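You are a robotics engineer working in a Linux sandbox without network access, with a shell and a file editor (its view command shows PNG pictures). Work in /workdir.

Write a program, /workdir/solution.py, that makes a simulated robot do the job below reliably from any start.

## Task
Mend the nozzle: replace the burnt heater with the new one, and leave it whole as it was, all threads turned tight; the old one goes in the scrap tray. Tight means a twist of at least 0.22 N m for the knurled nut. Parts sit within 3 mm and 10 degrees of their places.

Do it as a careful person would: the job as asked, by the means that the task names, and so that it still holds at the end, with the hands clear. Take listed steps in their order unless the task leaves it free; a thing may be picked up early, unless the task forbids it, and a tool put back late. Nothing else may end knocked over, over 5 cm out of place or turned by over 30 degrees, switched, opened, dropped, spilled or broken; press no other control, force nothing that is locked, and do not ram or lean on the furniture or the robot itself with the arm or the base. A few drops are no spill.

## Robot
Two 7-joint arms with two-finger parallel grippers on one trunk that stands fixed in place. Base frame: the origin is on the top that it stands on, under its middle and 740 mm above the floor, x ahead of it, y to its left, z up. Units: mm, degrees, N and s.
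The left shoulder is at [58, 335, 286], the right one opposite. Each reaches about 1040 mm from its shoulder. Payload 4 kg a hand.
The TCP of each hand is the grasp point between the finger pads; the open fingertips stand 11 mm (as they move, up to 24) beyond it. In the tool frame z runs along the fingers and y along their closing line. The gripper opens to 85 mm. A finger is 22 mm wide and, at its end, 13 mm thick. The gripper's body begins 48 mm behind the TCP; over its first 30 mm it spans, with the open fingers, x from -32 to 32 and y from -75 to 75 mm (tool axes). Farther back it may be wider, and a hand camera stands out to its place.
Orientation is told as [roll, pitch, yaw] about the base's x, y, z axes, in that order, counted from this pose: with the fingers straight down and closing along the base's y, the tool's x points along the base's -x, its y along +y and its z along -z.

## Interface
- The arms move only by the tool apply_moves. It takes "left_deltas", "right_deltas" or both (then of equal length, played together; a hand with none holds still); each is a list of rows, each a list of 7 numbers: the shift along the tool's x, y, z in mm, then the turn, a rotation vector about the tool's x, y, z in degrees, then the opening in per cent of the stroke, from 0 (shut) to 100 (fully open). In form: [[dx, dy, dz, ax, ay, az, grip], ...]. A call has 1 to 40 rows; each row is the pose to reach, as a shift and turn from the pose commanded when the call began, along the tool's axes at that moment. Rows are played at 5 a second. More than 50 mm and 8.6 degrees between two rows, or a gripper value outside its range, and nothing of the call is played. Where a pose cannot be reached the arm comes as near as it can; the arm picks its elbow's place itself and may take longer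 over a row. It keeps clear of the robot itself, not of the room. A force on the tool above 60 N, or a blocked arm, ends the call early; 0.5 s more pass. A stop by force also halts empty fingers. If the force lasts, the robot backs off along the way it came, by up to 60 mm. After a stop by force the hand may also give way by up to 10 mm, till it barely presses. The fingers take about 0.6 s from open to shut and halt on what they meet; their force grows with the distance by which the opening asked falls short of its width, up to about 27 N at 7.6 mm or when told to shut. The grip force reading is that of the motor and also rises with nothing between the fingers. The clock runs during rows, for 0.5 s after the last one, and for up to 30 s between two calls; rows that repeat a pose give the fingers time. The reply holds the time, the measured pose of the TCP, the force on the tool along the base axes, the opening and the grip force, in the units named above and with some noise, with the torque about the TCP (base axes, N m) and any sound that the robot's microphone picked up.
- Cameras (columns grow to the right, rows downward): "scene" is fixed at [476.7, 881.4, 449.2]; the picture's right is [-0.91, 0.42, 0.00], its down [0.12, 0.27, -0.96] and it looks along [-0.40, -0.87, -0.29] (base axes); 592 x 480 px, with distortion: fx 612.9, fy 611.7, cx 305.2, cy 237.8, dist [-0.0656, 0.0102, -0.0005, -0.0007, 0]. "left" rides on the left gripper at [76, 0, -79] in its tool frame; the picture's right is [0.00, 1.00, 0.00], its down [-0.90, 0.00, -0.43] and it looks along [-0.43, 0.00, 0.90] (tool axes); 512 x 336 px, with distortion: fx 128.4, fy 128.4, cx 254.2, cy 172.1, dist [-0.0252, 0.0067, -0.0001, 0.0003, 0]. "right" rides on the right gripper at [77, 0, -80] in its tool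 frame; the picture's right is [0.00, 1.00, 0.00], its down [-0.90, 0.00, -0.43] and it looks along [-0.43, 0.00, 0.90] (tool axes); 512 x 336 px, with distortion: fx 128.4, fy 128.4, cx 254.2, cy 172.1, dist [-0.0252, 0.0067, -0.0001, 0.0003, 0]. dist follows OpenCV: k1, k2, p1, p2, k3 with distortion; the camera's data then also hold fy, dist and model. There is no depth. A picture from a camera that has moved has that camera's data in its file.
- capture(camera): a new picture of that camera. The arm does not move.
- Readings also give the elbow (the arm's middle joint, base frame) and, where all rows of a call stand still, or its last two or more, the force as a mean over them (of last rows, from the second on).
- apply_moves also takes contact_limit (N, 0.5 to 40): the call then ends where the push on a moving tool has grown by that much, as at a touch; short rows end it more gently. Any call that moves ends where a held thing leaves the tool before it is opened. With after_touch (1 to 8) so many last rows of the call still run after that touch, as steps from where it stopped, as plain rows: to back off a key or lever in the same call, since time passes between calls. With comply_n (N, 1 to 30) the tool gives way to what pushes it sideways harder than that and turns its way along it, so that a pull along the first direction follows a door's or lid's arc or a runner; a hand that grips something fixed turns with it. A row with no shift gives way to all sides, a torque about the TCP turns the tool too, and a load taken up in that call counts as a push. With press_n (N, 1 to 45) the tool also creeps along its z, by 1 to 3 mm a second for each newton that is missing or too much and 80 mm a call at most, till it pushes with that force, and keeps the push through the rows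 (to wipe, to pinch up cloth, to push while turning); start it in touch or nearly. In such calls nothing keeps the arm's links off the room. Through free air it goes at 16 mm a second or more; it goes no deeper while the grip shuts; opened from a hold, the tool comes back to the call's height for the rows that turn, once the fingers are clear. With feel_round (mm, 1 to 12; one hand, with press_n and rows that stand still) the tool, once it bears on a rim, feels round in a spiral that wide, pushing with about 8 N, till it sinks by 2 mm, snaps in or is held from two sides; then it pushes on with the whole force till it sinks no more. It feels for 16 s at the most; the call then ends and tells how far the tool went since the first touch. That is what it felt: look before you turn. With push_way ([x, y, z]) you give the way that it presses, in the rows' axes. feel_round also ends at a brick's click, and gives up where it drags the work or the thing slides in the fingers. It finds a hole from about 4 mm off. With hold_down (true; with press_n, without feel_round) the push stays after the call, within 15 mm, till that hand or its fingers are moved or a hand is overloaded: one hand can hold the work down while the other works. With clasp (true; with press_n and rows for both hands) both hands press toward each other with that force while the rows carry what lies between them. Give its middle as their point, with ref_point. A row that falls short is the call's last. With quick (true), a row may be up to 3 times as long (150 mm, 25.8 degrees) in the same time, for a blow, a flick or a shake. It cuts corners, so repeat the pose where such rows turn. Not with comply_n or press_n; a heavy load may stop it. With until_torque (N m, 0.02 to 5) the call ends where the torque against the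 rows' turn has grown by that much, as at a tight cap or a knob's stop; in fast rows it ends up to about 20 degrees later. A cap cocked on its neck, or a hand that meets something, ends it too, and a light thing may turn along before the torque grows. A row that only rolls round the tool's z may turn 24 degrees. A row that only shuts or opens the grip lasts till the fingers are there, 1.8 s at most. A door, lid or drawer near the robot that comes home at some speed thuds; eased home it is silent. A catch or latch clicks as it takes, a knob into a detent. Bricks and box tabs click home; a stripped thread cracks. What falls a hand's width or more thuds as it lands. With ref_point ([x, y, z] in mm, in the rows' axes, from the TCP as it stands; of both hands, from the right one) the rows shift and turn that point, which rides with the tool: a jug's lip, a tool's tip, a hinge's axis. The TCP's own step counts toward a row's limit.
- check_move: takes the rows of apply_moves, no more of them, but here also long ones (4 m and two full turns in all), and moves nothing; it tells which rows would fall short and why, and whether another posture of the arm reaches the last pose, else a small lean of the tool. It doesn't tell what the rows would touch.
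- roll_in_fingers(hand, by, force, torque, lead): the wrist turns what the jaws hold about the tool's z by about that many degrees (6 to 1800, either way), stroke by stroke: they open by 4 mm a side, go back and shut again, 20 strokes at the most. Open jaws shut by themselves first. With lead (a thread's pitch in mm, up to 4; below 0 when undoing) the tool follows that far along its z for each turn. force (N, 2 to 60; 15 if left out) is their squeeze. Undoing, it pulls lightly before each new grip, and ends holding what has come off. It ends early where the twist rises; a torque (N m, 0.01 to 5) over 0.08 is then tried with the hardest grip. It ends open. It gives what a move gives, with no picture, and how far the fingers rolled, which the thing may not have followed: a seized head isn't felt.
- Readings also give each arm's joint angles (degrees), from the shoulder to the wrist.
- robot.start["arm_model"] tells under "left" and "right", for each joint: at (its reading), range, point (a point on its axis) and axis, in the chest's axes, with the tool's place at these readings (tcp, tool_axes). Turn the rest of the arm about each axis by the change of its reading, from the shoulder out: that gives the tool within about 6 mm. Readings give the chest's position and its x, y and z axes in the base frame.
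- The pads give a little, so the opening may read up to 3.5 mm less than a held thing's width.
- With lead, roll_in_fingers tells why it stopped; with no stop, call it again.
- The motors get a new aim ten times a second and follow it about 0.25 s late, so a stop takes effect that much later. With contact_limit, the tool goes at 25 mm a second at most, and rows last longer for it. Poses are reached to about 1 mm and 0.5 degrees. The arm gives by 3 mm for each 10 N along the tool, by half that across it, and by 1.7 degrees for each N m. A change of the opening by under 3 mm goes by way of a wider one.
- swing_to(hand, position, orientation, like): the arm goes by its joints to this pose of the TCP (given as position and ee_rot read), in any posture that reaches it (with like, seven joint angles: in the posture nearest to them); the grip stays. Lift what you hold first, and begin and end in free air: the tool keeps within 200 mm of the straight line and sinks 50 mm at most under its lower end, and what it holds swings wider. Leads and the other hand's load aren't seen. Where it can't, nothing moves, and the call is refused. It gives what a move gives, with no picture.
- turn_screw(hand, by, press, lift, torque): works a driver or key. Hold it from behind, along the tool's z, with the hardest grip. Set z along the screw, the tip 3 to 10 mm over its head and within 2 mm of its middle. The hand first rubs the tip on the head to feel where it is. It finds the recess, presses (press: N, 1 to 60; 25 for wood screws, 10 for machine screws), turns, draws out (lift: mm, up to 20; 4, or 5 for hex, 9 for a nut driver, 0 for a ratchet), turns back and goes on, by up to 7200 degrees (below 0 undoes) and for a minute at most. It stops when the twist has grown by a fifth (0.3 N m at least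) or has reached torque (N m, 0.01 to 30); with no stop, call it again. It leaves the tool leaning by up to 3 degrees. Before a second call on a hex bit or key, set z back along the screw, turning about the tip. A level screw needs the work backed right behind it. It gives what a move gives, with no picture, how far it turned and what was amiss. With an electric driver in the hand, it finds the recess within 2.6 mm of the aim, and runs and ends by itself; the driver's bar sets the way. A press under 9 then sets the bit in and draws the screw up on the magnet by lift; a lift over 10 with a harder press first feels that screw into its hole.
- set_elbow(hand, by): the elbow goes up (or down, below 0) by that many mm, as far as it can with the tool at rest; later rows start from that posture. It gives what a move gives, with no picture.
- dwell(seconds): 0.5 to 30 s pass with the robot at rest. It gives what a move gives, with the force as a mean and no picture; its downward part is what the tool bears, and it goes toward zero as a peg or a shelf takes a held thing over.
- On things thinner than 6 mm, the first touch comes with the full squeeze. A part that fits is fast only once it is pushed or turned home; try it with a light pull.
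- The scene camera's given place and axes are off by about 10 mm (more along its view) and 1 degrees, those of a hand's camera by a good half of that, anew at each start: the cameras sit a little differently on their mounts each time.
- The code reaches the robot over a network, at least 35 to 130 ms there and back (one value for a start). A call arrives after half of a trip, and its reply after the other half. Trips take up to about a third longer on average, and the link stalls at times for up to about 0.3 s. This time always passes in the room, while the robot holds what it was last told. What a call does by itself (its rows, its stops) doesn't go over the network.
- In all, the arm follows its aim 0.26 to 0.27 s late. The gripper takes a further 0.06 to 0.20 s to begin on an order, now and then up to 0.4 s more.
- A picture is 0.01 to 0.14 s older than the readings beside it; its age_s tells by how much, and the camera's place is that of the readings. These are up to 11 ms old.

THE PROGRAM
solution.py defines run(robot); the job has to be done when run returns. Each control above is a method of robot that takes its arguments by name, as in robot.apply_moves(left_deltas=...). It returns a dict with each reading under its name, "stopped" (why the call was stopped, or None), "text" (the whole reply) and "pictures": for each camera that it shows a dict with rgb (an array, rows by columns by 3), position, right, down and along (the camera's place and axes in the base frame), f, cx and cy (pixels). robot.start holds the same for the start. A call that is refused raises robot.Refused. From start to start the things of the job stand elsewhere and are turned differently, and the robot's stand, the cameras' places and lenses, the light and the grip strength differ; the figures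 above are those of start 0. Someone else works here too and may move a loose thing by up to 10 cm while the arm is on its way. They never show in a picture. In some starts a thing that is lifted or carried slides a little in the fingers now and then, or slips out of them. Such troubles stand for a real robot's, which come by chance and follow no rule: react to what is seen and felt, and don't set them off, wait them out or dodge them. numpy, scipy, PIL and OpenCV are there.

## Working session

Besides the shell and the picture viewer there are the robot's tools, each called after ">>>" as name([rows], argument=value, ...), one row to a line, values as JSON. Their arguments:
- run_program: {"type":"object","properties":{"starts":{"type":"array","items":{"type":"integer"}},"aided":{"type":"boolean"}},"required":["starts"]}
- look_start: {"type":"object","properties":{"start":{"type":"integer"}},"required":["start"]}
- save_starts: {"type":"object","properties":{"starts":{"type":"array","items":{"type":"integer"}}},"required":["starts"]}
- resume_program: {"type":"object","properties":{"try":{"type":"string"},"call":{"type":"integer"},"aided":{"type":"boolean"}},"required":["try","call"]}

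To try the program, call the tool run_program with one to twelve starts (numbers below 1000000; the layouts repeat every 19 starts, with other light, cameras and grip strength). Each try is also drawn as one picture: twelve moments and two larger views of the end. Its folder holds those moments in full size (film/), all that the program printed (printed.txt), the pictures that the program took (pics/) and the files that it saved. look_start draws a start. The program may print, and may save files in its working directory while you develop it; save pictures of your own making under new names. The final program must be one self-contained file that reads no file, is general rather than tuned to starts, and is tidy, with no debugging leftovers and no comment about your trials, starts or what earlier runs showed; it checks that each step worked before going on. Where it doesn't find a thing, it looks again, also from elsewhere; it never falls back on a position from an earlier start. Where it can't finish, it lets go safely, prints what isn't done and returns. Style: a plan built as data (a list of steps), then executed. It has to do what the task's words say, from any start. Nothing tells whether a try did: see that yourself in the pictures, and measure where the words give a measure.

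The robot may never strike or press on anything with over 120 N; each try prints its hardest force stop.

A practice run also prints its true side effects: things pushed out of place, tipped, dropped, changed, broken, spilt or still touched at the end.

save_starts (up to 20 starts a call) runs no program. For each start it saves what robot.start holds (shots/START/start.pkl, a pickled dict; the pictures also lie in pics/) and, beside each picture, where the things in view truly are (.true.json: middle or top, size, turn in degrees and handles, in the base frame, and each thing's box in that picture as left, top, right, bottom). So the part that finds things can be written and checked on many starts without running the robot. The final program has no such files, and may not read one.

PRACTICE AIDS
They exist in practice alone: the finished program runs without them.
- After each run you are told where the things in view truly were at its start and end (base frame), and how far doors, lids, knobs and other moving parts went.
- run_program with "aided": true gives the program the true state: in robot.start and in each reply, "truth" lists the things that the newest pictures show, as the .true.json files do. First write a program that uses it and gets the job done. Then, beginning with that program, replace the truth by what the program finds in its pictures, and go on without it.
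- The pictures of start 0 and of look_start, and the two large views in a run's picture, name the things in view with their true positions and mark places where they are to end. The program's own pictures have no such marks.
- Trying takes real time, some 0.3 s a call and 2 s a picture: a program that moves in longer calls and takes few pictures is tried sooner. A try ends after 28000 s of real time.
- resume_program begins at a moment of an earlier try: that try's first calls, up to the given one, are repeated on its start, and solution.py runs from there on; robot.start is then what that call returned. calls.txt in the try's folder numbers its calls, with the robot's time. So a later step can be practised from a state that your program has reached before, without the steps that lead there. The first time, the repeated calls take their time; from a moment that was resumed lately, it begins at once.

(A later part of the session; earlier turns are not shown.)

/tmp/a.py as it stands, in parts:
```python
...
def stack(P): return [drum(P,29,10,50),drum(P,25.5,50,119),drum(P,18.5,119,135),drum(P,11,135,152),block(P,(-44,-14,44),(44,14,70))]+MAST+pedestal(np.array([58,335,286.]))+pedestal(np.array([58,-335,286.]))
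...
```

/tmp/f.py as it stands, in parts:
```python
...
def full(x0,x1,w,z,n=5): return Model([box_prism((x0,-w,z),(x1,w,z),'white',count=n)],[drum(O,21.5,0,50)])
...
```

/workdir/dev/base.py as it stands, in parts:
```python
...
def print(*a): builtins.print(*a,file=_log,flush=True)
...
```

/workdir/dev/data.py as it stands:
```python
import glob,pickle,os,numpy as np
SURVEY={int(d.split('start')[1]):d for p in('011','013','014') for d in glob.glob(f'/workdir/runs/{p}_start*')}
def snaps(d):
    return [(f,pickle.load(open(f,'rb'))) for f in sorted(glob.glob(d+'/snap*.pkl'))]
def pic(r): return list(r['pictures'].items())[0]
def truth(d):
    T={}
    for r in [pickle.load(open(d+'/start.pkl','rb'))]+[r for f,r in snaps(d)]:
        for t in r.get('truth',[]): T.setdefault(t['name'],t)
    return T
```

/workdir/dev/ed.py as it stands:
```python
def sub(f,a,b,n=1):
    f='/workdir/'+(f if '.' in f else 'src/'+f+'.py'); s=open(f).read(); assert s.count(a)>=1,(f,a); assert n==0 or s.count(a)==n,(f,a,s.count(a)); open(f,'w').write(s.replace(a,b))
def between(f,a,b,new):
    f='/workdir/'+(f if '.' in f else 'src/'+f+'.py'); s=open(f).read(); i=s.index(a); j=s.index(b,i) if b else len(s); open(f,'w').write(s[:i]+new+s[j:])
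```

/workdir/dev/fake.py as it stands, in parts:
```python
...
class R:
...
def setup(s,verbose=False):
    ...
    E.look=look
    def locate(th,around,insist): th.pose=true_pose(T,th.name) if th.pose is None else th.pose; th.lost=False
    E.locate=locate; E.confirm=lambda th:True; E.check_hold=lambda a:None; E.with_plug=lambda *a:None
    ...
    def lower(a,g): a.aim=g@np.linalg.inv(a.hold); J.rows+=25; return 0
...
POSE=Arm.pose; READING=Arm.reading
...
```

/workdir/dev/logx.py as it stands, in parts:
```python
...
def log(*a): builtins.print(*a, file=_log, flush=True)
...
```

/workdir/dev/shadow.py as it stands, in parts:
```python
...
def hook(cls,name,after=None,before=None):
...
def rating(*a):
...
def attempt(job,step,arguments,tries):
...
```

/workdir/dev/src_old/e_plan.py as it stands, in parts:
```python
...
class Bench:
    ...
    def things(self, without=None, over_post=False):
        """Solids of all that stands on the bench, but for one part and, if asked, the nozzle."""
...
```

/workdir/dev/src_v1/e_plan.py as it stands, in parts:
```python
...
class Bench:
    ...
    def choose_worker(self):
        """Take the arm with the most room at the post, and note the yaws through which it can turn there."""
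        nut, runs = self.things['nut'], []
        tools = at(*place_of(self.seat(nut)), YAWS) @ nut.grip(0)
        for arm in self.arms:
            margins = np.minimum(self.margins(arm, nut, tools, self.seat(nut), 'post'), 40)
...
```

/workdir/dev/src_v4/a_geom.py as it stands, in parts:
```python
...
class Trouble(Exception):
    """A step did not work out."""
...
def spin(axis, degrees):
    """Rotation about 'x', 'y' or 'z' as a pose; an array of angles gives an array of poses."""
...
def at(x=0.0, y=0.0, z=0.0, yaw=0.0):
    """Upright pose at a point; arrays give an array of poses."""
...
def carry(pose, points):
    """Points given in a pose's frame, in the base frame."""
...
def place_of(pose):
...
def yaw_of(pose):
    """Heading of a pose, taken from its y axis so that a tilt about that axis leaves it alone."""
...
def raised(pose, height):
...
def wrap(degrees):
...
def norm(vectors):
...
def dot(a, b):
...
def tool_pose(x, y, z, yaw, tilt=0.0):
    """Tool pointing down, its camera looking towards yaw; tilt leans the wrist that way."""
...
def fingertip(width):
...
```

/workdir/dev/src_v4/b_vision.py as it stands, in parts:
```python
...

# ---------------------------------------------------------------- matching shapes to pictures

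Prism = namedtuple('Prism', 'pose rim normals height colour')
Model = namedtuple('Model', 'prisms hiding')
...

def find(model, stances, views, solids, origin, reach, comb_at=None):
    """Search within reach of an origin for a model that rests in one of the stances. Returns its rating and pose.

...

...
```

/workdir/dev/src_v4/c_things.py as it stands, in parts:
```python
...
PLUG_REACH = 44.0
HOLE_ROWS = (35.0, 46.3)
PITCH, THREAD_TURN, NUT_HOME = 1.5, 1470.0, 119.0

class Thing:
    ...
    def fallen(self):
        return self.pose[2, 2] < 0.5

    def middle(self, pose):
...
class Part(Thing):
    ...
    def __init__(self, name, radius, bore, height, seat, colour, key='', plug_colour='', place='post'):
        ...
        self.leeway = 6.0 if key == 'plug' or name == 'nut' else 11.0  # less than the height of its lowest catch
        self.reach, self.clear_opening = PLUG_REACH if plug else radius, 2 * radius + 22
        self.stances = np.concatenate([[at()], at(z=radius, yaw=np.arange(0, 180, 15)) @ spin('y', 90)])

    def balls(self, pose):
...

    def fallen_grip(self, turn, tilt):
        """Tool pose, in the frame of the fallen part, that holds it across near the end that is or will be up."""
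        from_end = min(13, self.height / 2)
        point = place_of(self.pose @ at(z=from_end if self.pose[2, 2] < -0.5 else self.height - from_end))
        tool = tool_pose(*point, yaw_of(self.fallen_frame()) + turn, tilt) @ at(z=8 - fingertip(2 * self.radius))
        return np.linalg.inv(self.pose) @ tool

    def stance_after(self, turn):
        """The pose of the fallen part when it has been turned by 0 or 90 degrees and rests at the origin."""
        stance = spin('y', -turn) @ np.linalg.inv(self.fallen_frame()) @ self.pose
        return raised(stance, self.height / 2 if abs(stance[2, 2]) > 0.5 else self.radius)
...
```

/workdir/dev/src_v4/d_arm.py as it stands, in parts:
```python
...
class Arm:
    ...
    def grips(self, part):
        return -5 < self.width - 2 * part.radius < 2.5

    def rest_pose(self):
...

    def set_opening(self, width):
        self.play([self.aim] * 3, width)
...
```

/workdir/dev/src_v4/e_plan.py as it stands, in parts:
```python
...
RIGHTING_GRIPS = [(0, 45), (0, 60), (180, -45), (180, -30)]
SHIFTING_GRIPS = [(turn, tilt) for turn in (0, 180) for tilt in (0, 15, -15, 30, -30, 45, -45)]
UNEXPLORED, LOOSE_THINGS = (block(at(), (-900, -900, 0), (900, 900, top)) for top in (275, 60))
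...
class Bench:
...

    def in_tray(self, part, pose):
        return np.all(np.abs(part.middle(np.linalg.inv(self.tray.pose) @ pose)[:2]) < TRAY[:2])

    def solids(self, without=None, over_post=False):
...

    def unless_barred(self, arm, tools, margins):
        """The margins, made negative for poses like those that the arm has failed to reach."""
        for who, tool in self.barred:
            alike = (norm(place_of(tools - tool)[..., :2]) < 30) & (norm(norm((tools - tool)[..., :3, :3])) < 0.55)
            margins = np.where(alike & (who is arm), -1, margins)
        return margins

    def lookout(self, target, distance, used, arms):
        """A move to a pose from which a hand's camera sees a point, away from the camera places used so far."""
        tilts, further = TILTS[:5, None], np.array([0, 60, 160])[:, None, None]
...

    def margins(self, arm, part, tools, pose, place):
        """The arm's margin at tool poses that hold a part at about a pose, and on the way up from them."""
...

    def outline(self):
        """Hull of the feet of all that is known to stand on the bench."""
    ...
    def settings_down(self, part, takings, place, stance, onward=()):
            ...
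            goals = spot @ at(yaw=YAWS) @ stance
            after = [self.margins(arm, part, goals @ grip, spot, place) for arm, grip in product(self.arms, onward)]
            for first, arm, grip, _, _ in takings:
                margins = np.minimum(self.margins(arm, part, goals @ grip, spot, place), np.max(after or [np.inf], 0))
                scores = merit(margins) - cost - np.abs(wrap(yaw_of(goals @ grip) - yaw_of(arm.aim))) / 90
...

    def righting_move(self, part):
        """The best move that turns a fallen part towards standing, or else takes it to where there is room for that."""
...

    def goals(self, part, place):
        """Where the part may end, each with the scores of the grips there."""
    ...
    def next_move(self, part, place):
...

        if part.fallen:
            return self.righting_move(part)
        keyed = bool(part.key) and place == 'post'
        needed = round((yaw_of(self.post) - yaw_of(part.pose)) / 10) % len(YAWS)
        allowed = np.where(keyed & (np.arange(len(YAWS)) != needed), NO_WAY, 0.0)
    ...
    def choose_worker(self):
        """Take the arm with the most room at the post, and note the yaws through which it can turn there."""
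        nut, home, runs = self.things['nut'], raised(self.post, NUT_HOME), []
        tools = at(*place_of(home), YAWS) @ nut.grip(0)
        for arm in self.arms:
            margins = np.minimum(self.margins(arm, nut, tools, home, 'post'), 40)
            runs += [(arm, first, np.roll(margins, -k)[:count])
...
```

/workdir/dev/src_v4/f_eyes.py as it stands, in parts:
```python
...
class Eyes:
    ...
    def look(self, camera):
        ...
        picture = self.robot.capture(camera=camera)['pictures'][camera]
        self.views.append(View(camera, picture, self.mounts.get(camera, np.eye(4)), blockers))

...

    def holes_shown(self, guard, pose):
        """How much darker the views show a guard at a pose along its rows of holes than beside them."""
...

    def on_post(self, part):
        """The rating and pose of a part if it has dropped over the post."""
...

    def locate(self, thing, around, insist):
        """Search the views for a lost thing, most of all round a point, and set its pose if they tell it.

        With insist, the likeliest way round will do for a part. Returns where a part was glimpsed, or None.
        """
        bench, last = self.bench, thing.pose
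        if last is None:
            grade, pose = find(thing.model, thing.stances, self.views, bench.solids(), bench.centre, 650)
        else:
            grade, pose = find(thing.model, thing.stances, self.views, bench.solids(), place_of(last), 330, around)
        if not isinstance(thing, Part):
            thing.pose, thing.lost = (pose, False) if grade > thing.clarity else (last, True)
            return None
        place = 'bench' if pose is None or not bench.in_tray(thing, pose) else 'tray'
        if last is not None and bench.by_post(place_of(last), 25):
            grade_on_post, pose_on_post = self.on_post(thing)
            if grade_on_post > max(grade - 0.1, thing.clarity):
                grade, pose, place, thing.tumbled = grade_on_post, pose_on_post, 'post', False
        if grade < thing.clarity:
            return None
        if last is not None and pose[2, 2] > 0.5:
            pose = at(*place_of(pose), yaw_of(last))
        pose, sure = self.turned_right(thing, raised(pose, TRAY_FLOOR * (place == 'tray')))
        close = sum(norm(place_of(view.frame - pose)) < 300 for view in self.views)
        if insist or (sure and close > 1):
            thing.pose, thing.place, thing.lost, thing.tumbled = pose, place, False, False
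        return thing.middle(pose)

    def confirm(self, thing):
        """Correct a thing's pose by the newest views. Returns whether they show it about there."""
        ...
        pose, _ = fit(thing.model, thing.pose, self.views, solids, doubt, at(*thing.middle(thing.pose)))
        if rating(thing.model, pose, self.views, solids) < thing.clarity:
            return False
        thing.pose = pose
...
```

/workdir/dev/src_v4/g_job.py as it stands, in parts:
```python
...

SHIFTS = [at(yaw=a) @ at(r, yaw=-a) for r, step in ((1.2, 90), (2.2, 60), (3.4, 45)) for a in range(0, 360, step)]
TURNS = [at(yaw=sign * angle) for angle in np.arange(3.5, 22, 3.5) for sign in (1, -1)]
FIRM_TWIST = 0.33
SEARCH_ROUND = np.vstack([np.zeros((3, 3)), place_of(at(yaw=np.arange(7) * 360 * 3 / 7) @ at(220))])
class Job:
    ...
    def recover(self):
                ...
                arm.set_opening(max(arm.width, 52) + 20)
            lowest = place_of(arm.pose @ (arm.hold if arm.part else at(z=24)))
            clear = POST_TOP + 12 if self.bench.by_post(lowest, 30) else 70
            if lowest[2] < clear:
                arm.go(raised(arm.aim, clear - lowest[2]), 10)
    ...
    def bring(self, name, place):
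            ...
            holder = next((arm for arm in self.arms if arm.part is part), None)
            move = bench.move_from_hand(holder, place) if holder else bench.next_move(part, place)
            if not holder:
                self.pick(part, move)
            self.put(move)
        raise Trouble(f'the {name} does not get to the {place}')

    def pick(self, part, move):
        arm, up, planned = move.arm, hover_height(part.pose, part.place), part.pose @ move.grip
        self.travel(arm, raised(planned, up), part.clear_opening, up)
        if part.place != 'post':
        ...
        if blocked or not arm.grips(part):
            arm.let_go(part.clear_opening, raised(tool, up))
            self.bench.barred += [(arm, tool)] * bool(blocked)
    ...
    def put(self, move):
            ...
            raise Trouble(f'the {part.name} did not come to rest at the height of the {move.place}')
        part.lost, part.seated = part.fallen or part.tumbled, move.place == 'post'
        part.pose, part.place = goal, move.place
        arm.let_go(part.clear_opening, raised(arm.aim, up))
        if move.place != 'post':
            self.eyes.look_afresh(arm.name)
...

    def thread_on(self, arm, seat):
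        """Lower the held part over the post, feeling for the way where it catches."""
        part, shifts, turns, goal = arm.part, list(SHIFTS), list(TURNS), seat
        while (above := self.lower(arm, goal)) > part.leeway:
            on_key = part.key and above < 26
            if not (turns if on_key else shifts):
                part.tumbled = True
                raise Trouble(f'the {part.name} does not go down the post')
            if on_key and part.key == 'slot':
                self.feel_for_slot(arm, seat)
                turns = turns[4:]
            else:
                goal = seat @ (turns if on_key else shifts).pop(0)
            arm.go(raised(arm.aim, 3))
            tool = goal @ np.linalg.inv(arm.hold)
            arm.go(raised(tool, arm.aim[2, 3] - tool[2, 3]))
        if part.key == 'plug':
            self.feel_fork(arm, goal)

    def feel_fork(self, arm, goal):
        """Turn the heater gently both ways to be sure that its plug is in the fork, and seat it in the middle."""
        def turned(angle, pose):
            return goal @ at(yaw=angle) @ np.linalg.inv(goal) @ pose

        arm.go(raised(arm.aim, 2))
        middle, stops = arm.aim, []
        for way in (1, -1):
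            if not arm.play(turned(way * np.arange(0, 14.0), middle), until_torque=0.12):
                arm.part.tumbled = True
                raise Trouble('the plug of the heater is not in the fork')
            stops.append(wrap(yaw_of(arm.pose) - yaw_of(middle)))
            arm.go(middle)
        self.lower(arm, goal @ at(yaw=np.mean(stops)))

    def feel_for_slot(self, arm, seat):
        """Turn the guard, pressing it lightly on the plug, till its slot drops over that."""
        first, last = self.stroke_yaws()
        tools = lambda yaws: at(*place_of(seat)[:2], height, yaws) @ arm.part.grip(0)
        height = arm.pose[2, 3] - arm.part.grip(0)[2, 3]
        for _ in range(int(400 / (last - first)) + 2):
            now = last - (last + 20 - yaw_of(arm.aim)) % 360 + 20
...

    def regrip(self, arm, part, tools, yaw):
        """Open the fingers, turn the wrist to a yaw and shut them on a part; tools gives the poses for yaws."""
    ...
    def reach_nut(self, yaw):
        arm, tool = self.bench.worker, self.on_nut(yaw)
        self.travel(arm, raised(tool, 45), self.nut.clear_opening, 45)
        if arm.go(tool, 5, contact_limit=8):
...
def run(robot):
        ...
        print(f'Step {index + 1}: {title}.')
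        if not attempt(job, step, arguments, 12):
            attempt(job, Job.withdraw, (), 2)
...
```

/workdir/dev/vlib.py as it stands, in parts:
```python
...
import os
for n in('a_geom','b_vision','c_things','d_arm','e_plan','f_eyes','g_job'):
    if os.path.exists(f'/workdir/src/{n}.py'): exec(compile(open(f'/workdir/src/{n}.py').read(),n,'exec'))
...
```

View /tmp/m.png

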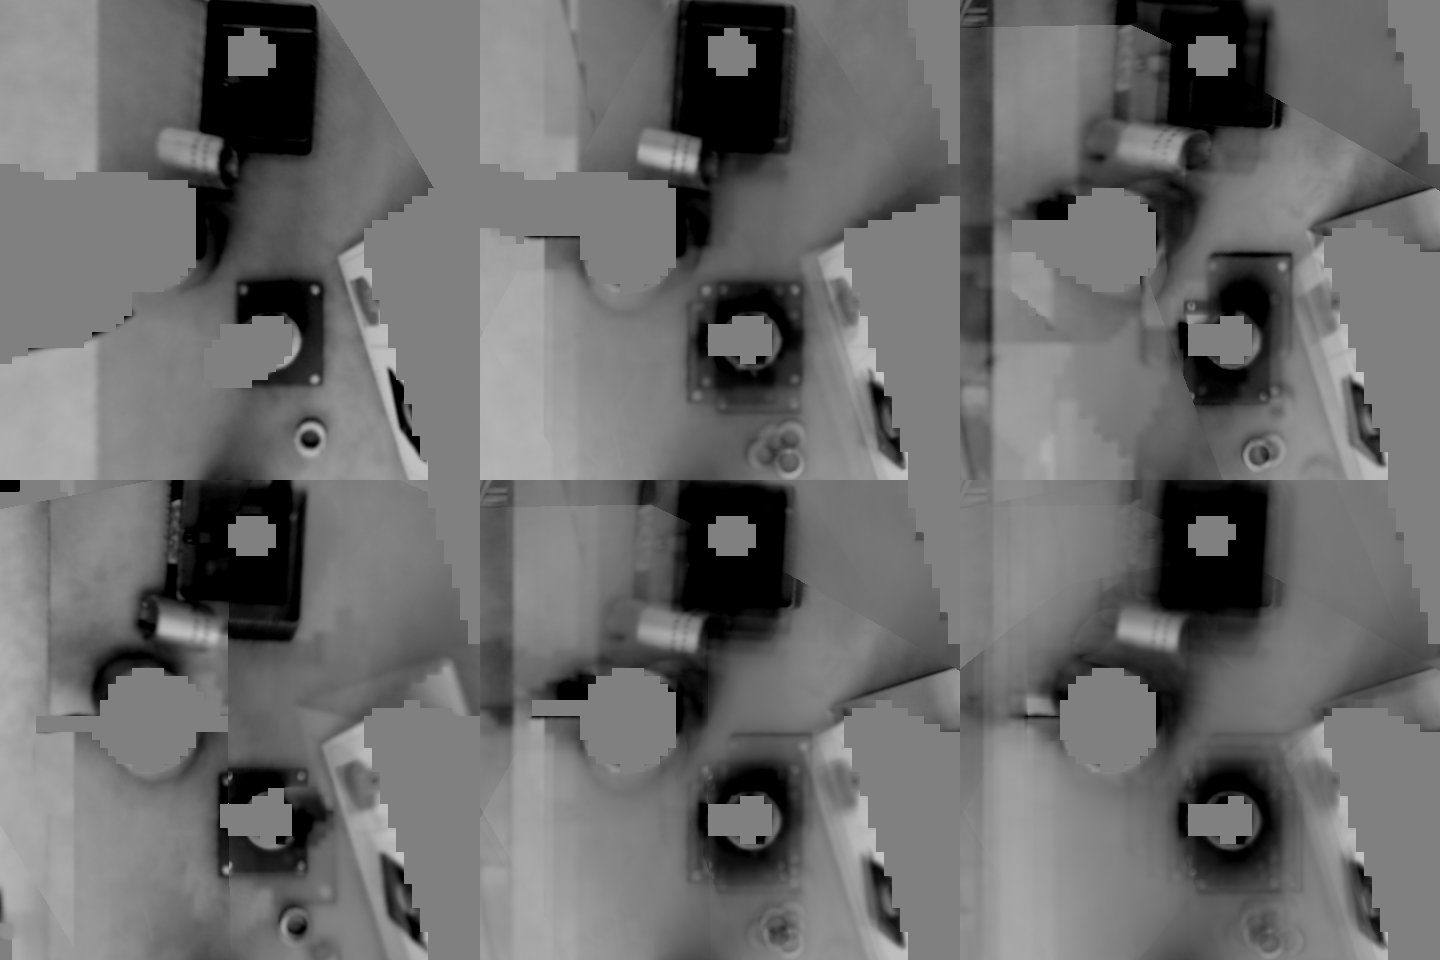

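```bash
cd /workdir && cat > dev/lg_proto.py <<'EOF'
from vlib import *
def from_above(views, solids, centre, reach):
    steps = np.arange(-reach, reach, 1.0)
    grid = centre + np.stack(np.broadcast_arrays(steps, steps[:, None], 0), -1)
    coarse, total, weight = grid[5::10, 5::10], 0.0, 1e-4
    for view in views:
        pixels, eye = view.pixels(carry(np.linalg.inv(view.frame), grid)), place_of(view.frame)
        seen = in_sight(eye, coarse.reshape(-1, 3), solids + view.blockers).reshape(coarse.shape[:2])
        share = cv2.resize(np.float32(seen), grid.shape[:2]) ** 3 * pixels[2] * (100 / norm(grid - eye)) ** 3
        total, weight = total + share * np.log(sample(view.rgb, pixels).min(-1) + 0.05), weight + share
    return np.float32(total / weight)
def features(img):
    n=len(img); out=[]
    for yaw in range(0,360,10):
        t=cv2.warpAffine(img,cv2.getRotationMatrix2D((n/2,n/2),yaw,1),(n,n),borderMode=cv2.BORDER_REPLICATE)
        A=cv2.blur(t,(3,21)); B=cv2.blur(t,(45,9))
        a=lambda s:np.roll(A,30-s,1); b=lambda s:np.roll(B,s,0)
        rows=np.minimum(np.minimum(a(30),a(41))-a(35),np.minimum(a(41),a(52))-a(46))
        ends=np.minimum(a(5)-a(-5),a(54)-a(65)); fl=b(0)-np.maximum(b(27),b(-27))
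        out.append((rows,ends,fl))
    return np.array(out)
def where(k,n,centre):
    y,i,j=k; return at(*centre,10*y)@at(j-n/2,i-n/2)
def score(F): return np.cbrt(np.prod(np.clip(F/np.array([.06,.25,.25])[:,None,None],0,1.5),1))
if __name__=='__main__':
  d='/workdir/runs/029_start205'
  fs=sorted(glob.glob(d+'/snap*.pkl'))[24:]
  rs=[pickle.load(open(f,'rb')) for f in fs[:40]]; rs=[r for r in rs if pic(r)[0]=='left']
  J=job_at(d,rs[0]); g=J.bench.things['guard']; sol=J.bench.solids(g); V=[tagview(r) for r in rs]
  c=np.array([110,-40,49.])
  for a,b in [(k,k+1) for k in range(12)]+[(k,k+3) for k in range(0,36,3)]+[(0,6),(6,12),(12,18)]:
    t=time.time(); img=from_above(V[a:b],sol,c,240); t1=time.time(); F=features(img); S=score(F); out=[]
    n=len(img); jj,ii=np.meshgrid(np.arange(n)-n/2,np.arange(n)-n/2)
    near=np.array([norm(carry(at(*c,10*y),np.stack([jj,ii,0*ii],-1).reshape(-1,3))[:,:2]-(38,91)).reshape(n,n)<25 for y in range(36)])
    for m in(near,~near&(np.hypot(ii,jj)<210)):
        k=np.unravel_index(np.argmax(S*m),S.shape); P=where(k,n,c); out.append('%.2f %s at %s %d'%(S[k],F[k[0],:,k[1],k[2]],place_of(P)[:2].round(),10*k[0]))
    print(a,b,*out,'%.1f'%(t1-t),flush=True)
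EOF
export OMP_NUM_THREADS=1; time python dev/lg_proto.py
```

```text
0 1 1.34 [0.09 0.27 0.53] at [39. 91.] 350 1.03 [0.09 0.15 0.3 ] at [ 125. -109.] 40 1.3
1 2 0.00 [ 0.    0.   -0.17] at [-130. -280.] 0 0.73 [0.04 0.17 0.21] at [126. -88.] 60 0.2
2 3 0.00 [-0.01  0.   -0.  ] at [-130. -280.] 0 1.02 [0.04 0.28 0.46] at [ 113. -104.] 300 0.5
3 4 1.50 [0.16 0.38 0.65] at [38. 78.] 0 0.72 [0.02 0.19 0.41] at [ 109. -118.] 150 0.2
4 5 0.00 [0. 0. 0.] at [-130. -280.] 0 0.84 [0.06 0.24 0.15] at [ 114. -104.] 280 0.3
5 6 0.76 [0.03 0.16 0.47] at [41. 88.] 340 0.39 [0.03 0.02 0.45] at [ 96. 161.] 40 0.3
6 7 0.00 [-0.02  0.    0.01] at [-130. -280.] 0 0.87 [0.03 0.36 0.25] at [ 112. -105.] 280 0.2
7 8 1.10 [0.08 0.16 0.47] at [ 42. 100.] 340 0.38 [0.01 0.13 0.18] at [211. -29.] 240 0.2
8 9 1.28 [0.09 0.38 0.25] at [38. 83.] 350 0.91 [0.04 0.27 0.24] at [ 128. -105.] 250 0.2
9 10 0.00 [0. 0. 0.] at [-130. -280.] 0 0.65 [0.03 0.09 0.43] at [ 127. -109.] 220 0.2
10 11 1.36 [0.09 0.28 0.72] at [40. 90.] 350 0.58 [0.01 0.19 0.58] at [ 97. 164.] 100 0.2
11 12 0.36 [0.01 0.15 0.12] at [53. 83.] 90 0.77 [0.06 0.4  0.07] at [114. 166.] 270 0.3
0 3 1.34 [0.09 0.27 0.53] at [39. 90.] 350 1.42 [0.09 0.33 0.43] at [ 113. -103.] 300 0.8
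3 6 1.50 [0.11 0.38 0.64] at [38. 80.] 0 1.50 [0.1  0.53 0.41] at [ 126. -102.] 230 0.6
6 9 0.91 [0.06 0.13 0.49] at [41. 96.] 350 1.27 [0.1  0.53 0.23] at [ 126. -104.] 240 0.9
9 12 1.25 [0.07 0.26 0.7 ] at [40. 90.] 350 1.44 [0.09 0.33 0.45] at [ 97. -95.] 170 0.6
12 15 1.10 [0.05 0.25 0.66] at [39. 93.] 350 0.63 [0.03 0.31 0.1 ] at [ 223. -130.] 20 0.8
15 18 0.15 [0.   0.01 0.25] at [37. 99.] 340 1.32 [0.07 0.51 0.32] at [ 124. -108.] 20 0.6
18 21 1.18 [0.05 0.44 0.32] at [38. 84.] 350 1.33 [0.11 0.4  0.26] at [ 112. -102.] 310 0.8
21 24 1.50 [0.1  0.54 0.74] at [39. 87.] 0 1.50 [0.1  0.42 0.39] at [123. -94.] 330 0.7
24 27 1.42 [0.08 0.43 0.68] at [38. 85.] 350 1.50 [0.09 0.38 0.47] at [116. -97.] 30 0.5
27 30 1.28 [0.06 0.58 0.5 ] at [40. 92.] 340 1.50 [0.09 0.4  0.53] at [ 113. -104.] 300 1.0
30 33 1.50 [0.09 0.41 0.86] at [39. 87.] 340 1.26 [0.07 0.32 0.34] at [ 112. -105.] 300 0.6
33 36 0.46 [0.06 0.02 0.34] at [41. 96.] 330 1.47 [0.11 0.35 0.46] at [123. -92.] 350 0.7
0 6 1.50 [0.09 0.38 0.67] at [38. 83.] 0 1.44 [0.08 0.38 0.35] at [ 123. -108.] 30 1.3
6 12 1.38 [0.07 0.44 0.55] at [40. 95.] 350 1.36 [0.1  0.32 0.33] at [ 124. -108.] 20 1.1
12 18 0.99 [0.03 0.3  0.64] at [39. 92.] 350 1.04 [0.04 0.33 0.29] at [115. -93.] 210 1.3
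real	1m8.360s
user	0m33.419s
sys	0m36.254s
```

```bash
cd /workdir && cat > dev/t.py <<'EOF'
from ed import *
# ---- vision
between('b_vision','def find(model',None,'''def find(model, stances, views, solids, floor, origin, reach, comb_at=None):
    """Search within reach of an origin for a model that rests in one of the stances. Returns its rating and pose.

    It is tried at patches of its colour and, if a point comb_at is given, everywhere round that.
    floor tells the height of the ground at a point.
    """
    body = model.prisms[0]
    size, middles = norm(body.rim).mean(), place_of(stances @ body.pose @ at(z=body.height / 2))
    shifts = size / 4 * np.array([(x, y, 0) for x in (0, -1, 1, -2, 2) for y in (0, -1, 1, -2, 2)])

    def free(points):
        return [point for point in points if distance_to(solids, point + floor(point) * UP) > 0]

    hints = []
    if body.colour:
        hints += free(blobs(views, body.colour, size, np.r_[origin[:2], middles[0, 2]], reach)[:40])[:10]
    if comb_at is not None:
        grid = 1.25 * size * np.array([(x, y, 0) for x in range(-9, 10) for y in range(-9, 10)])
        hints += free(np.r_[comb_at[:2], middles[0, 2]] + grid[norm(grid) < 160])
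    guesses, recent = [], views if comb_at is None else views[-3:]
    for hint in hints:
        poses = np.concatenate(at(*(hint + shifts[:, None] - middles).T[:2], floor(hint)) @ stances[:, None])
        totals = sum(match(model, poses, view, solids, size / 5, 0.8)[0] for view in recent)
        guesses.append((totals.max(), poses[np.argmax(totals)]))
    found = [(0.0, None)]
    for _, pose in sorted(guesses, key=lambda guess: -guess[0])[:3]:
        middle = at(*place_of(pose @ body.pose @ at(z=body.height / 2)))
        pose, _ = fit(model, pose, views, solids, (size / 6, size / 6, 0, 0, 0, 7 * (len(stances) > 1)), middle)
        found.append((rating(model, pose, views, solids), pose))
    return max(found, key=lambda guess: guess[0])
''')
sub('b_vision','''

# ---------------------------------------------------------------- matching shapes''','''

def from_above(views, solids, centre, reach):
    """The brightness that the views show on the level plane round a point, a pixel to the mm, and where it is free."""
    steps = np.arange(-reach, reach, 1.0)
    grid = centre + np.stack(np.broadcast_arrays(steps, steps[:, None], 0), -1)
    coarse, total, weight = grid[5::10, 5::10].reshape(-1, 3), 0.0, 1e-4

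    def enlarged(values):
        return cv2.resize(np.float32(values).reshape(reach // 5, -1), grid.shape[:2])

    for view in views:
        pixels, eye = view.pixels(carry(np.linalg.inv(view.frame), grid)), place_of(view.frame)
        share = (enlarged(in_sight(eye, coarse, solids + view.blockers)) * pixels[2] * 100 / norm(grid - eye)) ** 3
        total, weight = total + share * np.log(sample(view.rgb, pixels).min(-1) + 0.05), weight + share
    return np.float32(total / weight), np.float32(enlarged(distance_to(solids, coarse)) > 18)


# ---------------------------------------------------------------- matching shapes''')
# ---- things
sub('c_things','HOLE_ROWS = (35.0, 46.3)\n','HOLE_ROWS, SLOT_PLAY, KEY_HEIGHT = (35, 46), 24.0, 26.0\n')
sub('c_things','''        self.reach, self.clear_opening = PLUG_REACH if plug else radius, 2 * radius + 22
        self.stances = np.concatenate([[at()], at(z=radius, yaw=np.arange(0, 180, 15)) @ spin('y', 90)])
''','''        self.reach = PLUG_REACH if plug else radius
        self.stances = np.array([at(), *(self.lying(at(yaw=yaw)) for yaw in range(0, 180, 15) if colour)])

    def lying(self, spot):
        """The pose of the part on its side at a spot, its top towards the spot's x."""
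        return spot @ at(z=self.radius) @ spin('y', 90) @ at(z=-self.height / 2)

    def opening(self, grip=FINGERS_DOWN):
        """How wide the fingers open to come round the part for a grip; less so where it may lie close to something."""
        span = self.height if abs(grip[2, 1]) > 0.5 else 2 * self.radius
        return span + (14 if self.fallen or self.tumbled else 22)
''')
between('c_things','    def fallen_grip','    def stance_after','''    def fallen_grip(self, turn, tilt):
        """Tool pose, in the frame of the fallen part, that holds it across near its upper end, or else by both ends."""
        from_end, beyond = min(13, self.height / 2), 8
        if turn % 180 and self.pose[2, 2] > -0.5:
            from_end, beyond = self.height / 2, 18 - self.radius
        point = place_of(self.pose @ at(z=from_end if self.pose[2, 2] < -0.5 else self.height - from_end))
        tool = tool_pose(*point, yaw_of(self.fallen_frame()) + turn, tilt) @ at(z=beyond - fingertip(2 * self.radius))
        return np.linalg.inv(self.pose) @ tool

''')
# ---- arm
sub('d_arm','''        return -5 < self.width - 2 * part.radius < 2.5
''','''        if part.fallen:
            return self.width > 0.55 * min(2 * part.radius, part.height)
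        return -5 < self.width - 2 * part.radius < 2.5
''')
sub('d_arm','''    def set_opening(self''','''    def press(self, poses, **options):
        """Run through the poses while pushing down lightly. Returns why the robot stopped early, or None."""
        self.readings.update(self.robot.apply_moves(**self.rows(poses, self.opening), press_n=5, **options))
        self.aim = self.pose
        return self.readings['stopped']

    def set_opening(self''')
# ---- plan
sub('e_plan',"SHIFTING_GRIPS = [(turn, tilt) for turn in (0, 180) for","SHIFTING_GRIPS = [(turn, tilt) for turn in (0, 90, 180, 270) for")
sub('e_plan','''    def in_tray(self, part, pose):
        return np.all(np.abs(part.middle(np.linalg.inv(self.tray.pose) @ pose)[:2]) < TRAY[:2])
''','''    def over(self, thing, half, point):
        """Whether a point is above the rectangle, of half sizes as given, on which a thing stands."""
        return not thing.lost and np.all(np.abs(carry(np.linalg.inv(thing.pose), [point])[0, :2]) < half[:2])

    def in_tray(self, part, pose):
        return self.over(self.tray, TRAY, part.middle(pose))

    def floor(self, point):
        """The height at which a part comes to rest at a point; close to the nozzle's plate, it leans on that."""
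        if self.over(self.things['nozzle'], np.add(PLATE, 13), point):
            return PLATE[2]
        return TRAY_FLOOR * self.over(self.tray, TRAY, point)
''')
between('e_plan','    def unless_barred','    def lookout','''    def unless_barred(self, arm, tools, margins):
        """The margins, lessened near poses that the arm has failed to reach, and negative for poses like those."""
        for tool in (tool for who, tool in self.barred if who is arm):
            near = norm(place_of(tools - tool)[..., :2]) < 30
            margins = np.where(near, np.minimum(margins, 0.5 + margins / 2), margins)
            margins = np.where(near & (norm(norm((tools - tool)[..., :3, :3])) < 0.55), -1, margins)
        return margins

''')
between('e_plan','    def margins','    def outline','''    def margins(self, arm, part, poses, grip, place):
        """The arm's margin when it has a grip on a part at the poses, all at one spot, and on the way up from there."""
        heights = np.linspace(0, hover_height(np.reshape(poses, (-1, 4, 4))[0], place), 3 + (place == 'post'))
        way_up = np.array([raised(poses @ grip, height) for height in heights])
        margins = arm.room(way_up, part.opening(grip), self.obstacles(arm, part, place == 'post')).min(0)
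        return self.unless_barred(arm, poses @ grip, margins)

    def grip_scores(self, part, pose, place, arms, tilts):
        """How good each arm, tilt and yaw is for holding a part that stands at a pose."""
        scores, poses = np.full((2, len(TILTS), len(YAWS)), NO_WAY), at(*place_of(pose), YAWS)
        for arm, (index, tilt) in product(arms, enumerate(TILTS[:tilts])):
            cost = 0.3 * abs(tilt) + 8 * (arm is not self.worker)
            scores[self.arms.index(arm), index] = merit(self.margins(arm, part, poses, part.grip(tilt), place)) - cost
        return scores

''')
sub('e_plan',"self.margins(arm, part, goals @ grip, spot, place) for arm","self.margins(arm, part, goals, grip, place) for arm")
sub('e_plan',"self.margins(arm, part, goals @ grip, spot, place), np","self.margins(arm, part, goals, grip, place), np")
between('e_plan','    def righting_move','    def goals','''    def takings(self, part, grips):
        """The beginnings of moves: those grips on a fallen part for which an arm has room, also beside its plug."""
        moves, plug = [], MAST + placed(part.shape[1:], part.pose)
        for arm, grip in product(self.arms, grips):
            beside_plug = arm.room(part.pose @ grip, part.opening(grip), plug)
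            margin = self.margins(arm, part, part.pose, grip, 'bench') if beside_plug > 0 else 0
            moves.append(Move(merit(margin) - 6 * abs(grip[2, 1]), arm, grip, None, None))
        return sorted((move for move in moves if move.score > NO_WAY / 2), key=lambda move: -move.score)[:6]

    def righting_move(self, part, place):
        """The best move for a fallen part: into the tray if that is its place, towards standing, or to more room."""
        righting, shifting = ([part.fallen_grip(*grip) for grip in grips] for grips in (RIGHTING_GRIPS, SHIFTING_GRIPS))
        ways = [('tray', 0, shifting, [])] * (place == 'tray')
        ways += [('bench', 90, righting, []), ('bench', 0, shifting, righting)]
        moves = []
        for where, turn, grips, onward in ways:
            moves += self.settings_down(part, self.takings(part, grips), where, part.stance_after(turn), onward)
            if any(move.score > -5 for move in moves):
                break
        return best_of(moves, f'stand the {part.name} up')

''')
sub('e_plan',"return self.righting_move(part)","return self.righting_move(part, place)")
sub('e_plan','''        nut, home, runs = self.things['nut'], raised(self.post, NUT_HOME), []
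        tools = at(*place_of(home), YAWS) @ nut.grip(0)
        for arm in self.arms:
            margins = np.minimum(self.margins(arm, nut, tools, home, 'post'), 40)''','''        nut, runs = self.things['nut'], []
        for arm in self.arms:
            margins = np.minimum(self.margins(arm, nut, at(*self.centre[:2], NUT_HOME, YAWS), nut.grip(0), 'post'), 40)''')
sub('c_things','''        return self.pose[2, 2] < 0.5
''','''        return self.pose is not None and self.pose[2, 2] < 0.5
''')
# ---- eyes
sub('f_eyes','''        self.views.append(View(camera, picture, self.mounts.get(camera, np.eye(4)), blockers))''','''        self.views = self.views[-13:] + [View(camera, picture, self.mounts.get(camera, np.eye(4)), blockers)]''')
between('f_eyes','    def holes_shown','    def on_post','''    def lying_guard(self, guard, around):
        """The rating and pose of the likeliest place round a point where the guard lies on its side.

        From above it shows as a bright strip that is crossed by its two dark rows of holes.
        """
        centre, solids, reach = np.r_[around[:2], 2 * guard.radius - 3], self.bench.solids(guard), 240
        pictures, grade, spot = from_above(self.views[-5:], solids, centre, reach), 0.0, at(*around[:2])
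        for yaw in range(0, 360, 10):
            turn = cv2.getRotationMatrix2D((reach, reach), yaw, 1)
            picture, free = (cv2.warpAffine(picture, turn, picture.shape) for picture in pictures)
            across, along = cv2.blur(picture, (3, 21)), cv2.blur(picture, (45, 9))
            line = {z: np.roll(across, 30 - z, 1) for z in (-5, 5, 30, *HOLE_ROWS, 41, 52, 65)}
            rows = np.min([line[side] - line[row] for side, row in zip((30, 41, 41, 52), np.repeat(HOLE_ROWS, 2))], 0)
            ends = np.minimum(line[5] - line[-5], line[52] - line[65])
            flanks = along - np.maximum(np.roll(along, 27, 0), np.roll(along, -27, 0))
            grades = free * np.cbrt(ramp(rows, 0, 0.12) * ramp(ends, 0, 0.5) * ramp(flanks, 0, 0.5))
            if grades.max() > grade:
                y, x = np.unravel_index(np.argmax(grades), grades.shape)
                grade, spot = grades.max(), at(*around[:2], 0, yaw) @ at(x - reach, y - reach)
        pose = guard.lying(raised(spot, self.bench.floor(place_of(spot))))
        return grade, fit(guard.model, pose, self.nearest_views(pose), solids, (1.5, 6, 0, 0, 0, 4), spot)[0]

    def turned_right(self, part, pose):
        """A pose found for a part, with its top and its plug the right way round, and whether there is no doubt."""
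        last = at() if part.pose is None else part.pose
        if pose[2, 2] > 0.5:
            pose = at(*place_of(pose), yaw_of(last))
        elif part.key == 'slot':
            return pose, True
        ways = [pose, part.end_over_end(pose)]
        ways = [way for way in ways if dot(way[:3, 2], last[:3, 2]) > 0.7 and not part.tumbled] or ways
        return self.with_plug(part, *ways) if part.key == 'plug' else (ways[0], True)

''')
between('f_eyes','    def locate','    def confirm','''    def locate(self, thing, around, insist):
        """Search the views for a lost thing, most of all round a point, and set its pose if they tell it.

        With insist, the likeliest way round will do for a part. Returns where a part was glimpsed, or None.
        """
        bench, last, solids = self.bench, thing.pose, self.bench.solids()
        region = (bench.centre, 650) if last is None else (place_of(last), 330, around)
        grade, pose = find(thing.model, thing.stances, self.views, solids, bench.floor, *region)
        if not isinstance(thing, Part):
            thing.pose, thing.lost = (pose, False) if grade > thing.clarity else (last, True)
            return None
        if thing.key == 'slot':
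            grade, pose = max((grade, pose), self.lying_guard(thing, around), key=lambda guess: guess[0])
        place = 'bench' if pose is None or not bench.in_tray(thing, pose) else 'tray'
        if last is not None and bench.by_post(place_of(last), 25):
            grade_on_post, pose_on_post = self.on_post(thing)
            if grade_on_post > max(grade - 0.1, thing.clarity):
                grade, pose, place, thing.tumbled = grade_on_post, pose_on_post, 'post', False
        if grade < thing.clarity:
            return None
        pose, sure = self.turned_right(thing, pose)
        if insist or (sure and sum(norm(place_of(view.frame - pose)) < 300 for view in self.views) > 1):
            thing.pose, thing.place, thing.lost = pose, place, False
            thing.seated = place == 'post' and not thing.key and pose[2, 3] < thing.seat + 13
            thing.tumbled &= bool(distance_to(solids, thing.middle(pose) * (1, 1, 0)) < thing.radius + 5)
        return thing.middle(pose)

''')
sub('f_eyes','''        if rating(thing.model, pose, self.views, solids) < thing.clarity:
            return False''','''        if rating(thing.model, pose, self.views, solids) < (0.22 if thing.fallen else thing.clarity):
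            return False''')
# ---- job
between('g_job','SHIFTS = ','FIRM_TWIST','')
sub('g_job','''            move = bench.move_from_hand(holder, place) if holder else bench.next_move(part, place)
            if not holder:
                self.pick(part, move)
            self.put(move)
''','''            if holder:
                self.put(bench.move_from_hand(holder, place))
            else:
                move = bench.next_move(part, 'bench' if part.tumbled and place == 'post' else place)
                self.pick(part, move)
                self.put(move)
''')
sub('g_job',"self.travel(arm, raised(planned, up), part.clear_opening, up)","self.travel(arm, raised(planned, up), part.opening(move.grip), up)")
sub('g_job',"arm.let_go(part.clear_opening, raised(tool, up))","arm.let_go(part.opening(move.grip), raised(tool, up))")
sub('g_job','''        part.lost, part.seated = part.fallen or part.tumbled, move.place == 'post'
        part.pose, part.place = goal, move.place
        arm.let_go(part.clear_opening, raised(arm.aim, up))
''','''        arm.let_go(part.opening(move.grip), raised(arm.aim, up))
        part.lost, part.seated = part.fallen or part.tumbled, move.place == 'post'
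        part.pose, part.place = goal, move.place
''')
sub('g_job',"self.nut.clear_opening","self.nut.opening()")
sub('g_job',"nut.clear_opening","nut.opening()")
between('g_job','    def thread_on','    def regrip','''    def thread_on(self, arm, seat):
        """Lower the held part over the post, feeling round for the way where it catches, and turn its key home."""
        part, widths = arm.part, [4, 4, 4, 7, 7]
        while (above := self.lower(arm, seat)) > (KEY_HEIGHT if part.key else part.leeway):
            if not widths:
                part.tumbled = True
                raise Trouble(f'the {part.name} does not go down the post')
            arm.press([arm.aim] * 3, feel_round=widths.pop(0))
            x, y, z = place_of(arm.pose @ arm.hold)
            if z < part.seat + above - 4:
                seat = at(x, y, part.seat, yaw_of(seat))
            else:
                arm.go(raised(arm.aim, 5))
        if part.key == 'plug':
            self.feel_for_fork(arm, seat)
        elif above > part.leeway:
            self.feel_for_slot(arm, seat)

    def turn_to_stop(self, arm, seat, degrees):
        """Turn the held part round the post under a light push. Returns whether its key stops it."""
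        turns = at(yaw=np.linspace(0, degrees, min(int(abs(degrees)) + 2, 40)))
        return bool(arm.press(seat @ turns @ np.linalg.inv(seat) @ arm.aim, until_torque=0.25))

    def feel_for_fork(self, arm, seat):
        """Turn the heater to and fro till the fork has taken its plug and stops it both ways, and leave it midway."""
        start, stops = yaw_of(arm.aim), []
        for reach in (12, -12, 26, -26, 26, -26):
            stopped = self.turn_to_stop(arm, seat, wrap(start + reach - yaw_of(arm.aim)))
            stops = stops[-1:] + [wrap(yaw_of(arm.aim) - start)] if stopped else []
            if len(stops) == 2 and np.ptp(stops) < 10 and (arm.pose @ arm.hold)[2, 3] < seat[2, 3] + arm.part.leeway:
                self.turn_to_stop(arm, seat, np.mean(stops) - stops[1])
                return
        arm.part.tumbled = True
        raise Trouble('the plug of the heater does not find the fork')

    def feel_for_slot(self, arm, seat):
        """Turn the guard, stroke by stroke, till its slot has dropped over the plug, and leave the plug midway in it."""
        guard, (first, last) = arm.part, self.stroke_yaws()
        height, stroke = (arm.pose @ arm.hold)[2, 3], min(last - first, 100)
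        for _ in range(int(400 / stroke) + 1):
            self.regrip(arm, guard, lambda yaws: at(*place_of(seat)[:2], height, yaws) @ guard.grip(0), first)
            arm.hold = np.linalg.inv(guard.grip(0))
            if self.turn_to_stop(arm, seat, stroke) and (arm.pose @ arm.hold)[2, 3] < height - 8:
                self.turn_to_stop(arm, seat, -SLOT_PLAY)
                return
        arm.hold, guard.pose = guard.end_over_end(arm.hold), guard.end_over_end(guard.pose)
        raise Trouble('the guard is upside down')

''')
sub('g_job',"attempt(job, step, arguments, 12)","attempt(job, step, arguments, 16)")
EOF
python dev/t.py && grep -n "clear_opening\|holes_shown\|feel_fork" src/*.py dev/shadow.py dev/fake.py
```

```text
dev/shadow.py:38:hook(Eyes,'holes_shown',lambda s,r,b,p,pose:f'{r:.3f} {pose[:3,2]}')
dev/shadow.py:39:hook(Job,'feel_fork',lambda *a:'ok')
dev/fake.py:31:    J.lower=lower; J.feel_fork=lambda *a:None
```

```bash
cd /workdir && cat > dev/t.py <<'EOF'
from ed import *
sub('g_job','''            lowest = place_of(arm.pose @ (arm.hold if arm.part else at(z=24)))
            clear = POST_TOP + 12 if self.bench.by_post(lowest, 30) else 70
''','''            points = arm.part.balls(arm.pose @ arm.hold)[:, :3] - 6 * UP if arm.part else carry(arm.pose, [24 * UP])
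            lowest = points[np.argmin(points[:, 2])]
            clear = POST_TOP + 12 if self.bench.by_post(lowest, 40) else 70
''')
sub('dev/shadow.py','''hook(Eyes,'holes_shown',lambda s,r,b,p,pose:f'{r:.3f} {pose[:3,2]}')
hook(Job,'feel_fork',lambda *a:'ok')''','''hook(Eyes,'lying_guard',lambda s,r,b,p,a:f'{r[0]:.2f} mid {p.middle(r[1])} axis {r[1][:3,2].round(2).tolist()}')
hook(Job,'feel_for_fork',lambda *a:'ok')
hook(Job,'feel_for_slot',lambda *a:'ok')
hook(Job,'turn_to_stop',lambda s,r,b,a,seat,d:f'{d:.0f} {r} above {(a.pose@a.hold)[2,3]-seat[2,3]:.1f}')''')
sub('dev/fake.py','J.feel_fork=','J.feel_for_fork=')
EOF
python dev/t.py; export OMP_NUM_THREADS=1; time python dev/fake.py
```

```text
0 right [130. 390.] [ 80. 100.] rows 2013.5 3s
1 left [330. 590.] [ 170. -150.] rows 2000.5 3s
   new heater bench right -10 [  64. -503.  127.   70.  -30.] [ -15. -173.   57.  -40.  -30.]
2 left [160. 240.] [ 170. -250.] rows 2623.0 8s
3 left [160. 240.] [ 170. -250.] rows 2332.0 6s
4 left [330. 590.] [ 170. -150.] rows 1974.5 3s
5 left [330. 590.] [ 170. -150.] rows 1987.5 3s
6 right [130. 390.] [130. 150.] rows 2042.5 3s
7 right [130. 390.] [130. 100.] rows 1913.5 3s
   new heater post right 3 [ 114.   18.  129. -140.   -0.] [170. 250. 109. -96.  -0.]
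8 right [120. 200.] [170. 250.] rows 2279.0 4s
9 right [120. 200.] [170. 250.] rows 2377.0 4s
10 right [130. 390.] [ 80. 100.] rows 1997.5 3s
   new heater post left 3 [  97. -226.  129. -150.   -0.] [ 120. -100.  109.   74.   -0.]
11 left [330. 590.] [ 120. -100.] rows 2018.5 2s
12 right [140. 400.] [ 80. 150.] rows 1996.5 3s
13 right [120. 260.] [130. 200.] rows 2179.0 4s
   new heater bench right -8 [ 141. -542.  129.  110.  -15.] [ 259. -106.   59. -180.  -15.]
14 left [160. 240.] [ 170. -250.] rows 2735.0 8s
15 left [330. 590.] [ 120. -100.] rows 1946.5 3s
16 right [130. 390.] [ 30. 100.] rows 2046.5 9s
17 left [330. 590.] [ 120. -100.] rows 1944.5 3s
18 left [340. 600.] [ 230. -250.] rows 1987.5 3s
real	1m17.093s
user	1m14.879s
sys	0m1.996s
```

```bash
cd /workdir && cat > dev/drops.py <<'EOF'
# offline: can the planner deal with parts dropped at random?
src=open('/workdir/dev/fake.py').read(); exec(src[:src.index("if __name__")])
import builtins,io,contextlib,copy
rng=np.random.default_rng(int(sys.argv[1])); stats={}
def touching(B,p,pose):
    pts=np.array([(p.radius*np.cos(a),p.radius*np.sin(a),z) for a in np.arange(0,6.28,.4) for z in np.linspace(0,p.height,4)]+[(44,0,11),(30,0,11)]*(p.key=='plug'))
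    P=carry(pose,pts); return distance_to(B.solids(p)+[block(B.tray.pose,np.negative(TRAY),TRAY)],P).min(),P[:,2].min()
for s in map(int,sys.argv[2:]):
    Arm.pose=POSE; J,r=setup(s); B=J.bench
    with contextlib.redirect_stdout(io.StringIO()):
        for title,step,*args in PLAN[1:11]: attempt(J,step,args,4)
    saved={n:(t.pose,t.place) for n,t in B.things.items()}; aims=[a.aim for a in J.arms]
    for k in range(16):
        for n,t in B.things.items(): t.pose,t.place=saved[n]; t.lost=t.tumbled=t.seated=False
        for a,aim in zip(J.arms,aims): a.aim,a.part=aim,None
        name,kind=[('guard','lying'),('new heater','lying'),('guard','up'),('ring','up'),('nut','up'),('new heater','up'),('guard','lying'),('new heater','down')][k%8]; p=B.things[name]
        while True:
            xy=rng.uniform(-230,230,2); 
            if xy[0]>130 or norm(xy)>230: continue
            spot=B.post@at(*xy,0,rng.uniform(0,360))
            pose=p.lying(spot)@at(yaw=rng.uniform(0,360)) if kind=='lying' else spot if kind=='up' else p.end_over_end(spot)
            g,z=touching(B,p,pose)
            if z>-1 and g>0 and (g<4 or k<8) and (np.linalg.inv(B.leaflet.pose)@spot)[1,3]<0: break
        p.pose,p.place,p.tumbled=pose,'bench',g<5
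        def locate(th,around,insist): th.lost=False; th.tumbled=False
        J.eyes.locate=locate; t=time.time(); out=io.StringIO(); n=[0]; pick=Job.pick
        def pk(part,move): n[0]+=1; pick(J,part,move)
        J.pick=pk
        with contextlib.redirect_stdout(out): ok=attempt(J,Job.bring,(name,'post'),5)
        stats.setdefault((name,kind,k>=8),[]).append(ok)
        print(s,name,kind,'gap %.0f'%g,p.middle(pose)[:2],'ok' if ok else 'FAIL',n[0],'%.0fs'%(time.time()-t),set(l[:70] for l in out.getvalue().split('\n') if 'Trouble' in l) or '',flush=True)
for k,v in sorted(stats.items()): print(k,sum(v),len(v))
EOF
export OMP_NUM_THREADS=1; (python dev/drops.py 0 0 2 8 13 16 > /tmp/d0.txt 2>&1 &); timeout 560 python dev/drops.py 1 1 6 11 12 18 > /tmp/d1.txt 2>&1; grep -h -E "FAIL|^\(" /tmp/d0.txt /tmp/d1.txt; wc -l /tmp/d?.txt
```

```text
0 new heater down gap 0 [ 8. 68.] FAIL 0 2s {'Trouble: no arm has room to stand the new heater up.'}
0 nut up gap 3 [-75. 262.] FAIL 0 13s {'Trouble: no arm has room to bring the nut to the bench.'}
0 new heater down gap 1 [170. -40.] FAIL 1 2s {'Trouble: no arm has room to stand the new heater up.'}
2 guard lying gap 15 [222. -96.] FAIL 40 127s {'Trouble: the guard does not get to the post.'}
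2 guard lying gap 5 [ 250. -350.] FAIL 40 115s {'Trouble: the guard does not get to the post.'}
2 new heater down gap 7 [  43. -402.] FAIL 40 40s {'Trouble: the new heater does not get to the post.'}
2 guard lying gap 0 [ 254. -193.] FAIL 40 107s {'Trouble: the guard does not get to the post.'}
2 new heater lying gap 1 [ 78. -70.] FAIL 40 40s {'Trouble: the new heater does not get to the post.'}
2 new heater down gap 0 [147. -65.] FAIL 0 3s {'Trouble: no arm has room to stand the new heater up.'}
1 new heater down gap 3 [288. -38.] FAIL 33 33s {'Trouble: the left arm did not get there: there is no clear way.', 'Trouble: the new heater does not get to the post.'}
1 new heater down gap 3 [  55. -245.] FAIL 0 2s {'Trouble: no arm has room to stand the new heater up.'}
6 nut up gap 7 [-50. 258.] FAIL 0 17s {'Trouble: no arm has room to bring the nut to the post.'}
6 guard up gap 0 [116. 377.] FAIL 0 13s {'Trouble: no arm has room to bring the guard to the bench.'}
6 guard lying gap 3 [-53.  82.] FAIL 0 7s {'Trouble: no arm has room to stand the guard up.'}
11 guard lying gap 22 [97. 45.] FAIL 40 77s {'Trouble: the guard does not get to the post.'}
11 new heater lying gap 9 [ 191. -179.] FAIL 40 30s {'Trouble: the new heater does not get to the post.'}
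11 ring up gap 2 [ 34. -68.] FAIL 0 9s {'Trouble: no arm has room to bring the ring to the bench.'}
11 guard lying gap 15 [149.  31.] FAIL 40 77s {'Trouble: the guard does not get to the post.'}
11 new heater down gap 20 [  72. -201.] FAIL 40 32s {'Trouble: the new heater does not get to the post.'}
11 guard lying gap 1 [67. 32.] FAIL 40 70s {'Trouble: the guard does not get to the post.'}
11 new heater lying gap 1 [59. 36.] FAIL 0 2s {'Trouble: no arm has room to stand the new heater up.'}
11 ring up gap 2 [ 42. -84.] FAIL 0 8s {'Trouble: no arm has room to bring the ring to the bench.'}
11 guard lying gap 0 [165. -11.] FAIL 40 69s {'Trouble: the guard does not get to the post.'}
11 new heater down gap 1 [65. 30.] FAIL 0 2s {'Trouble: no arm has room to stand the new heater up.'}
12 ring up gap 5 [-27. 317.] FAIL 0 6s {'Trouble: no arm has room to bring the ring to the post.'}
12 new heater down gap 27 [151. 252.] FAIL 0 2s {'Trouble: no arm has room to stand the new heater up.'}
12 guard lying gap 1 [81.  0.] FAIL 0 3s {'Trouble: no arm has room to stand the guard up.'}
12 new heater lying gap 1 [-28. 308.] FAIL 0 2s {'Trouble: no arm has room to stand the new heater up.'}
  39 /tmp/d0.txt
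  60 /tmp/d1.txt
  99 total
```

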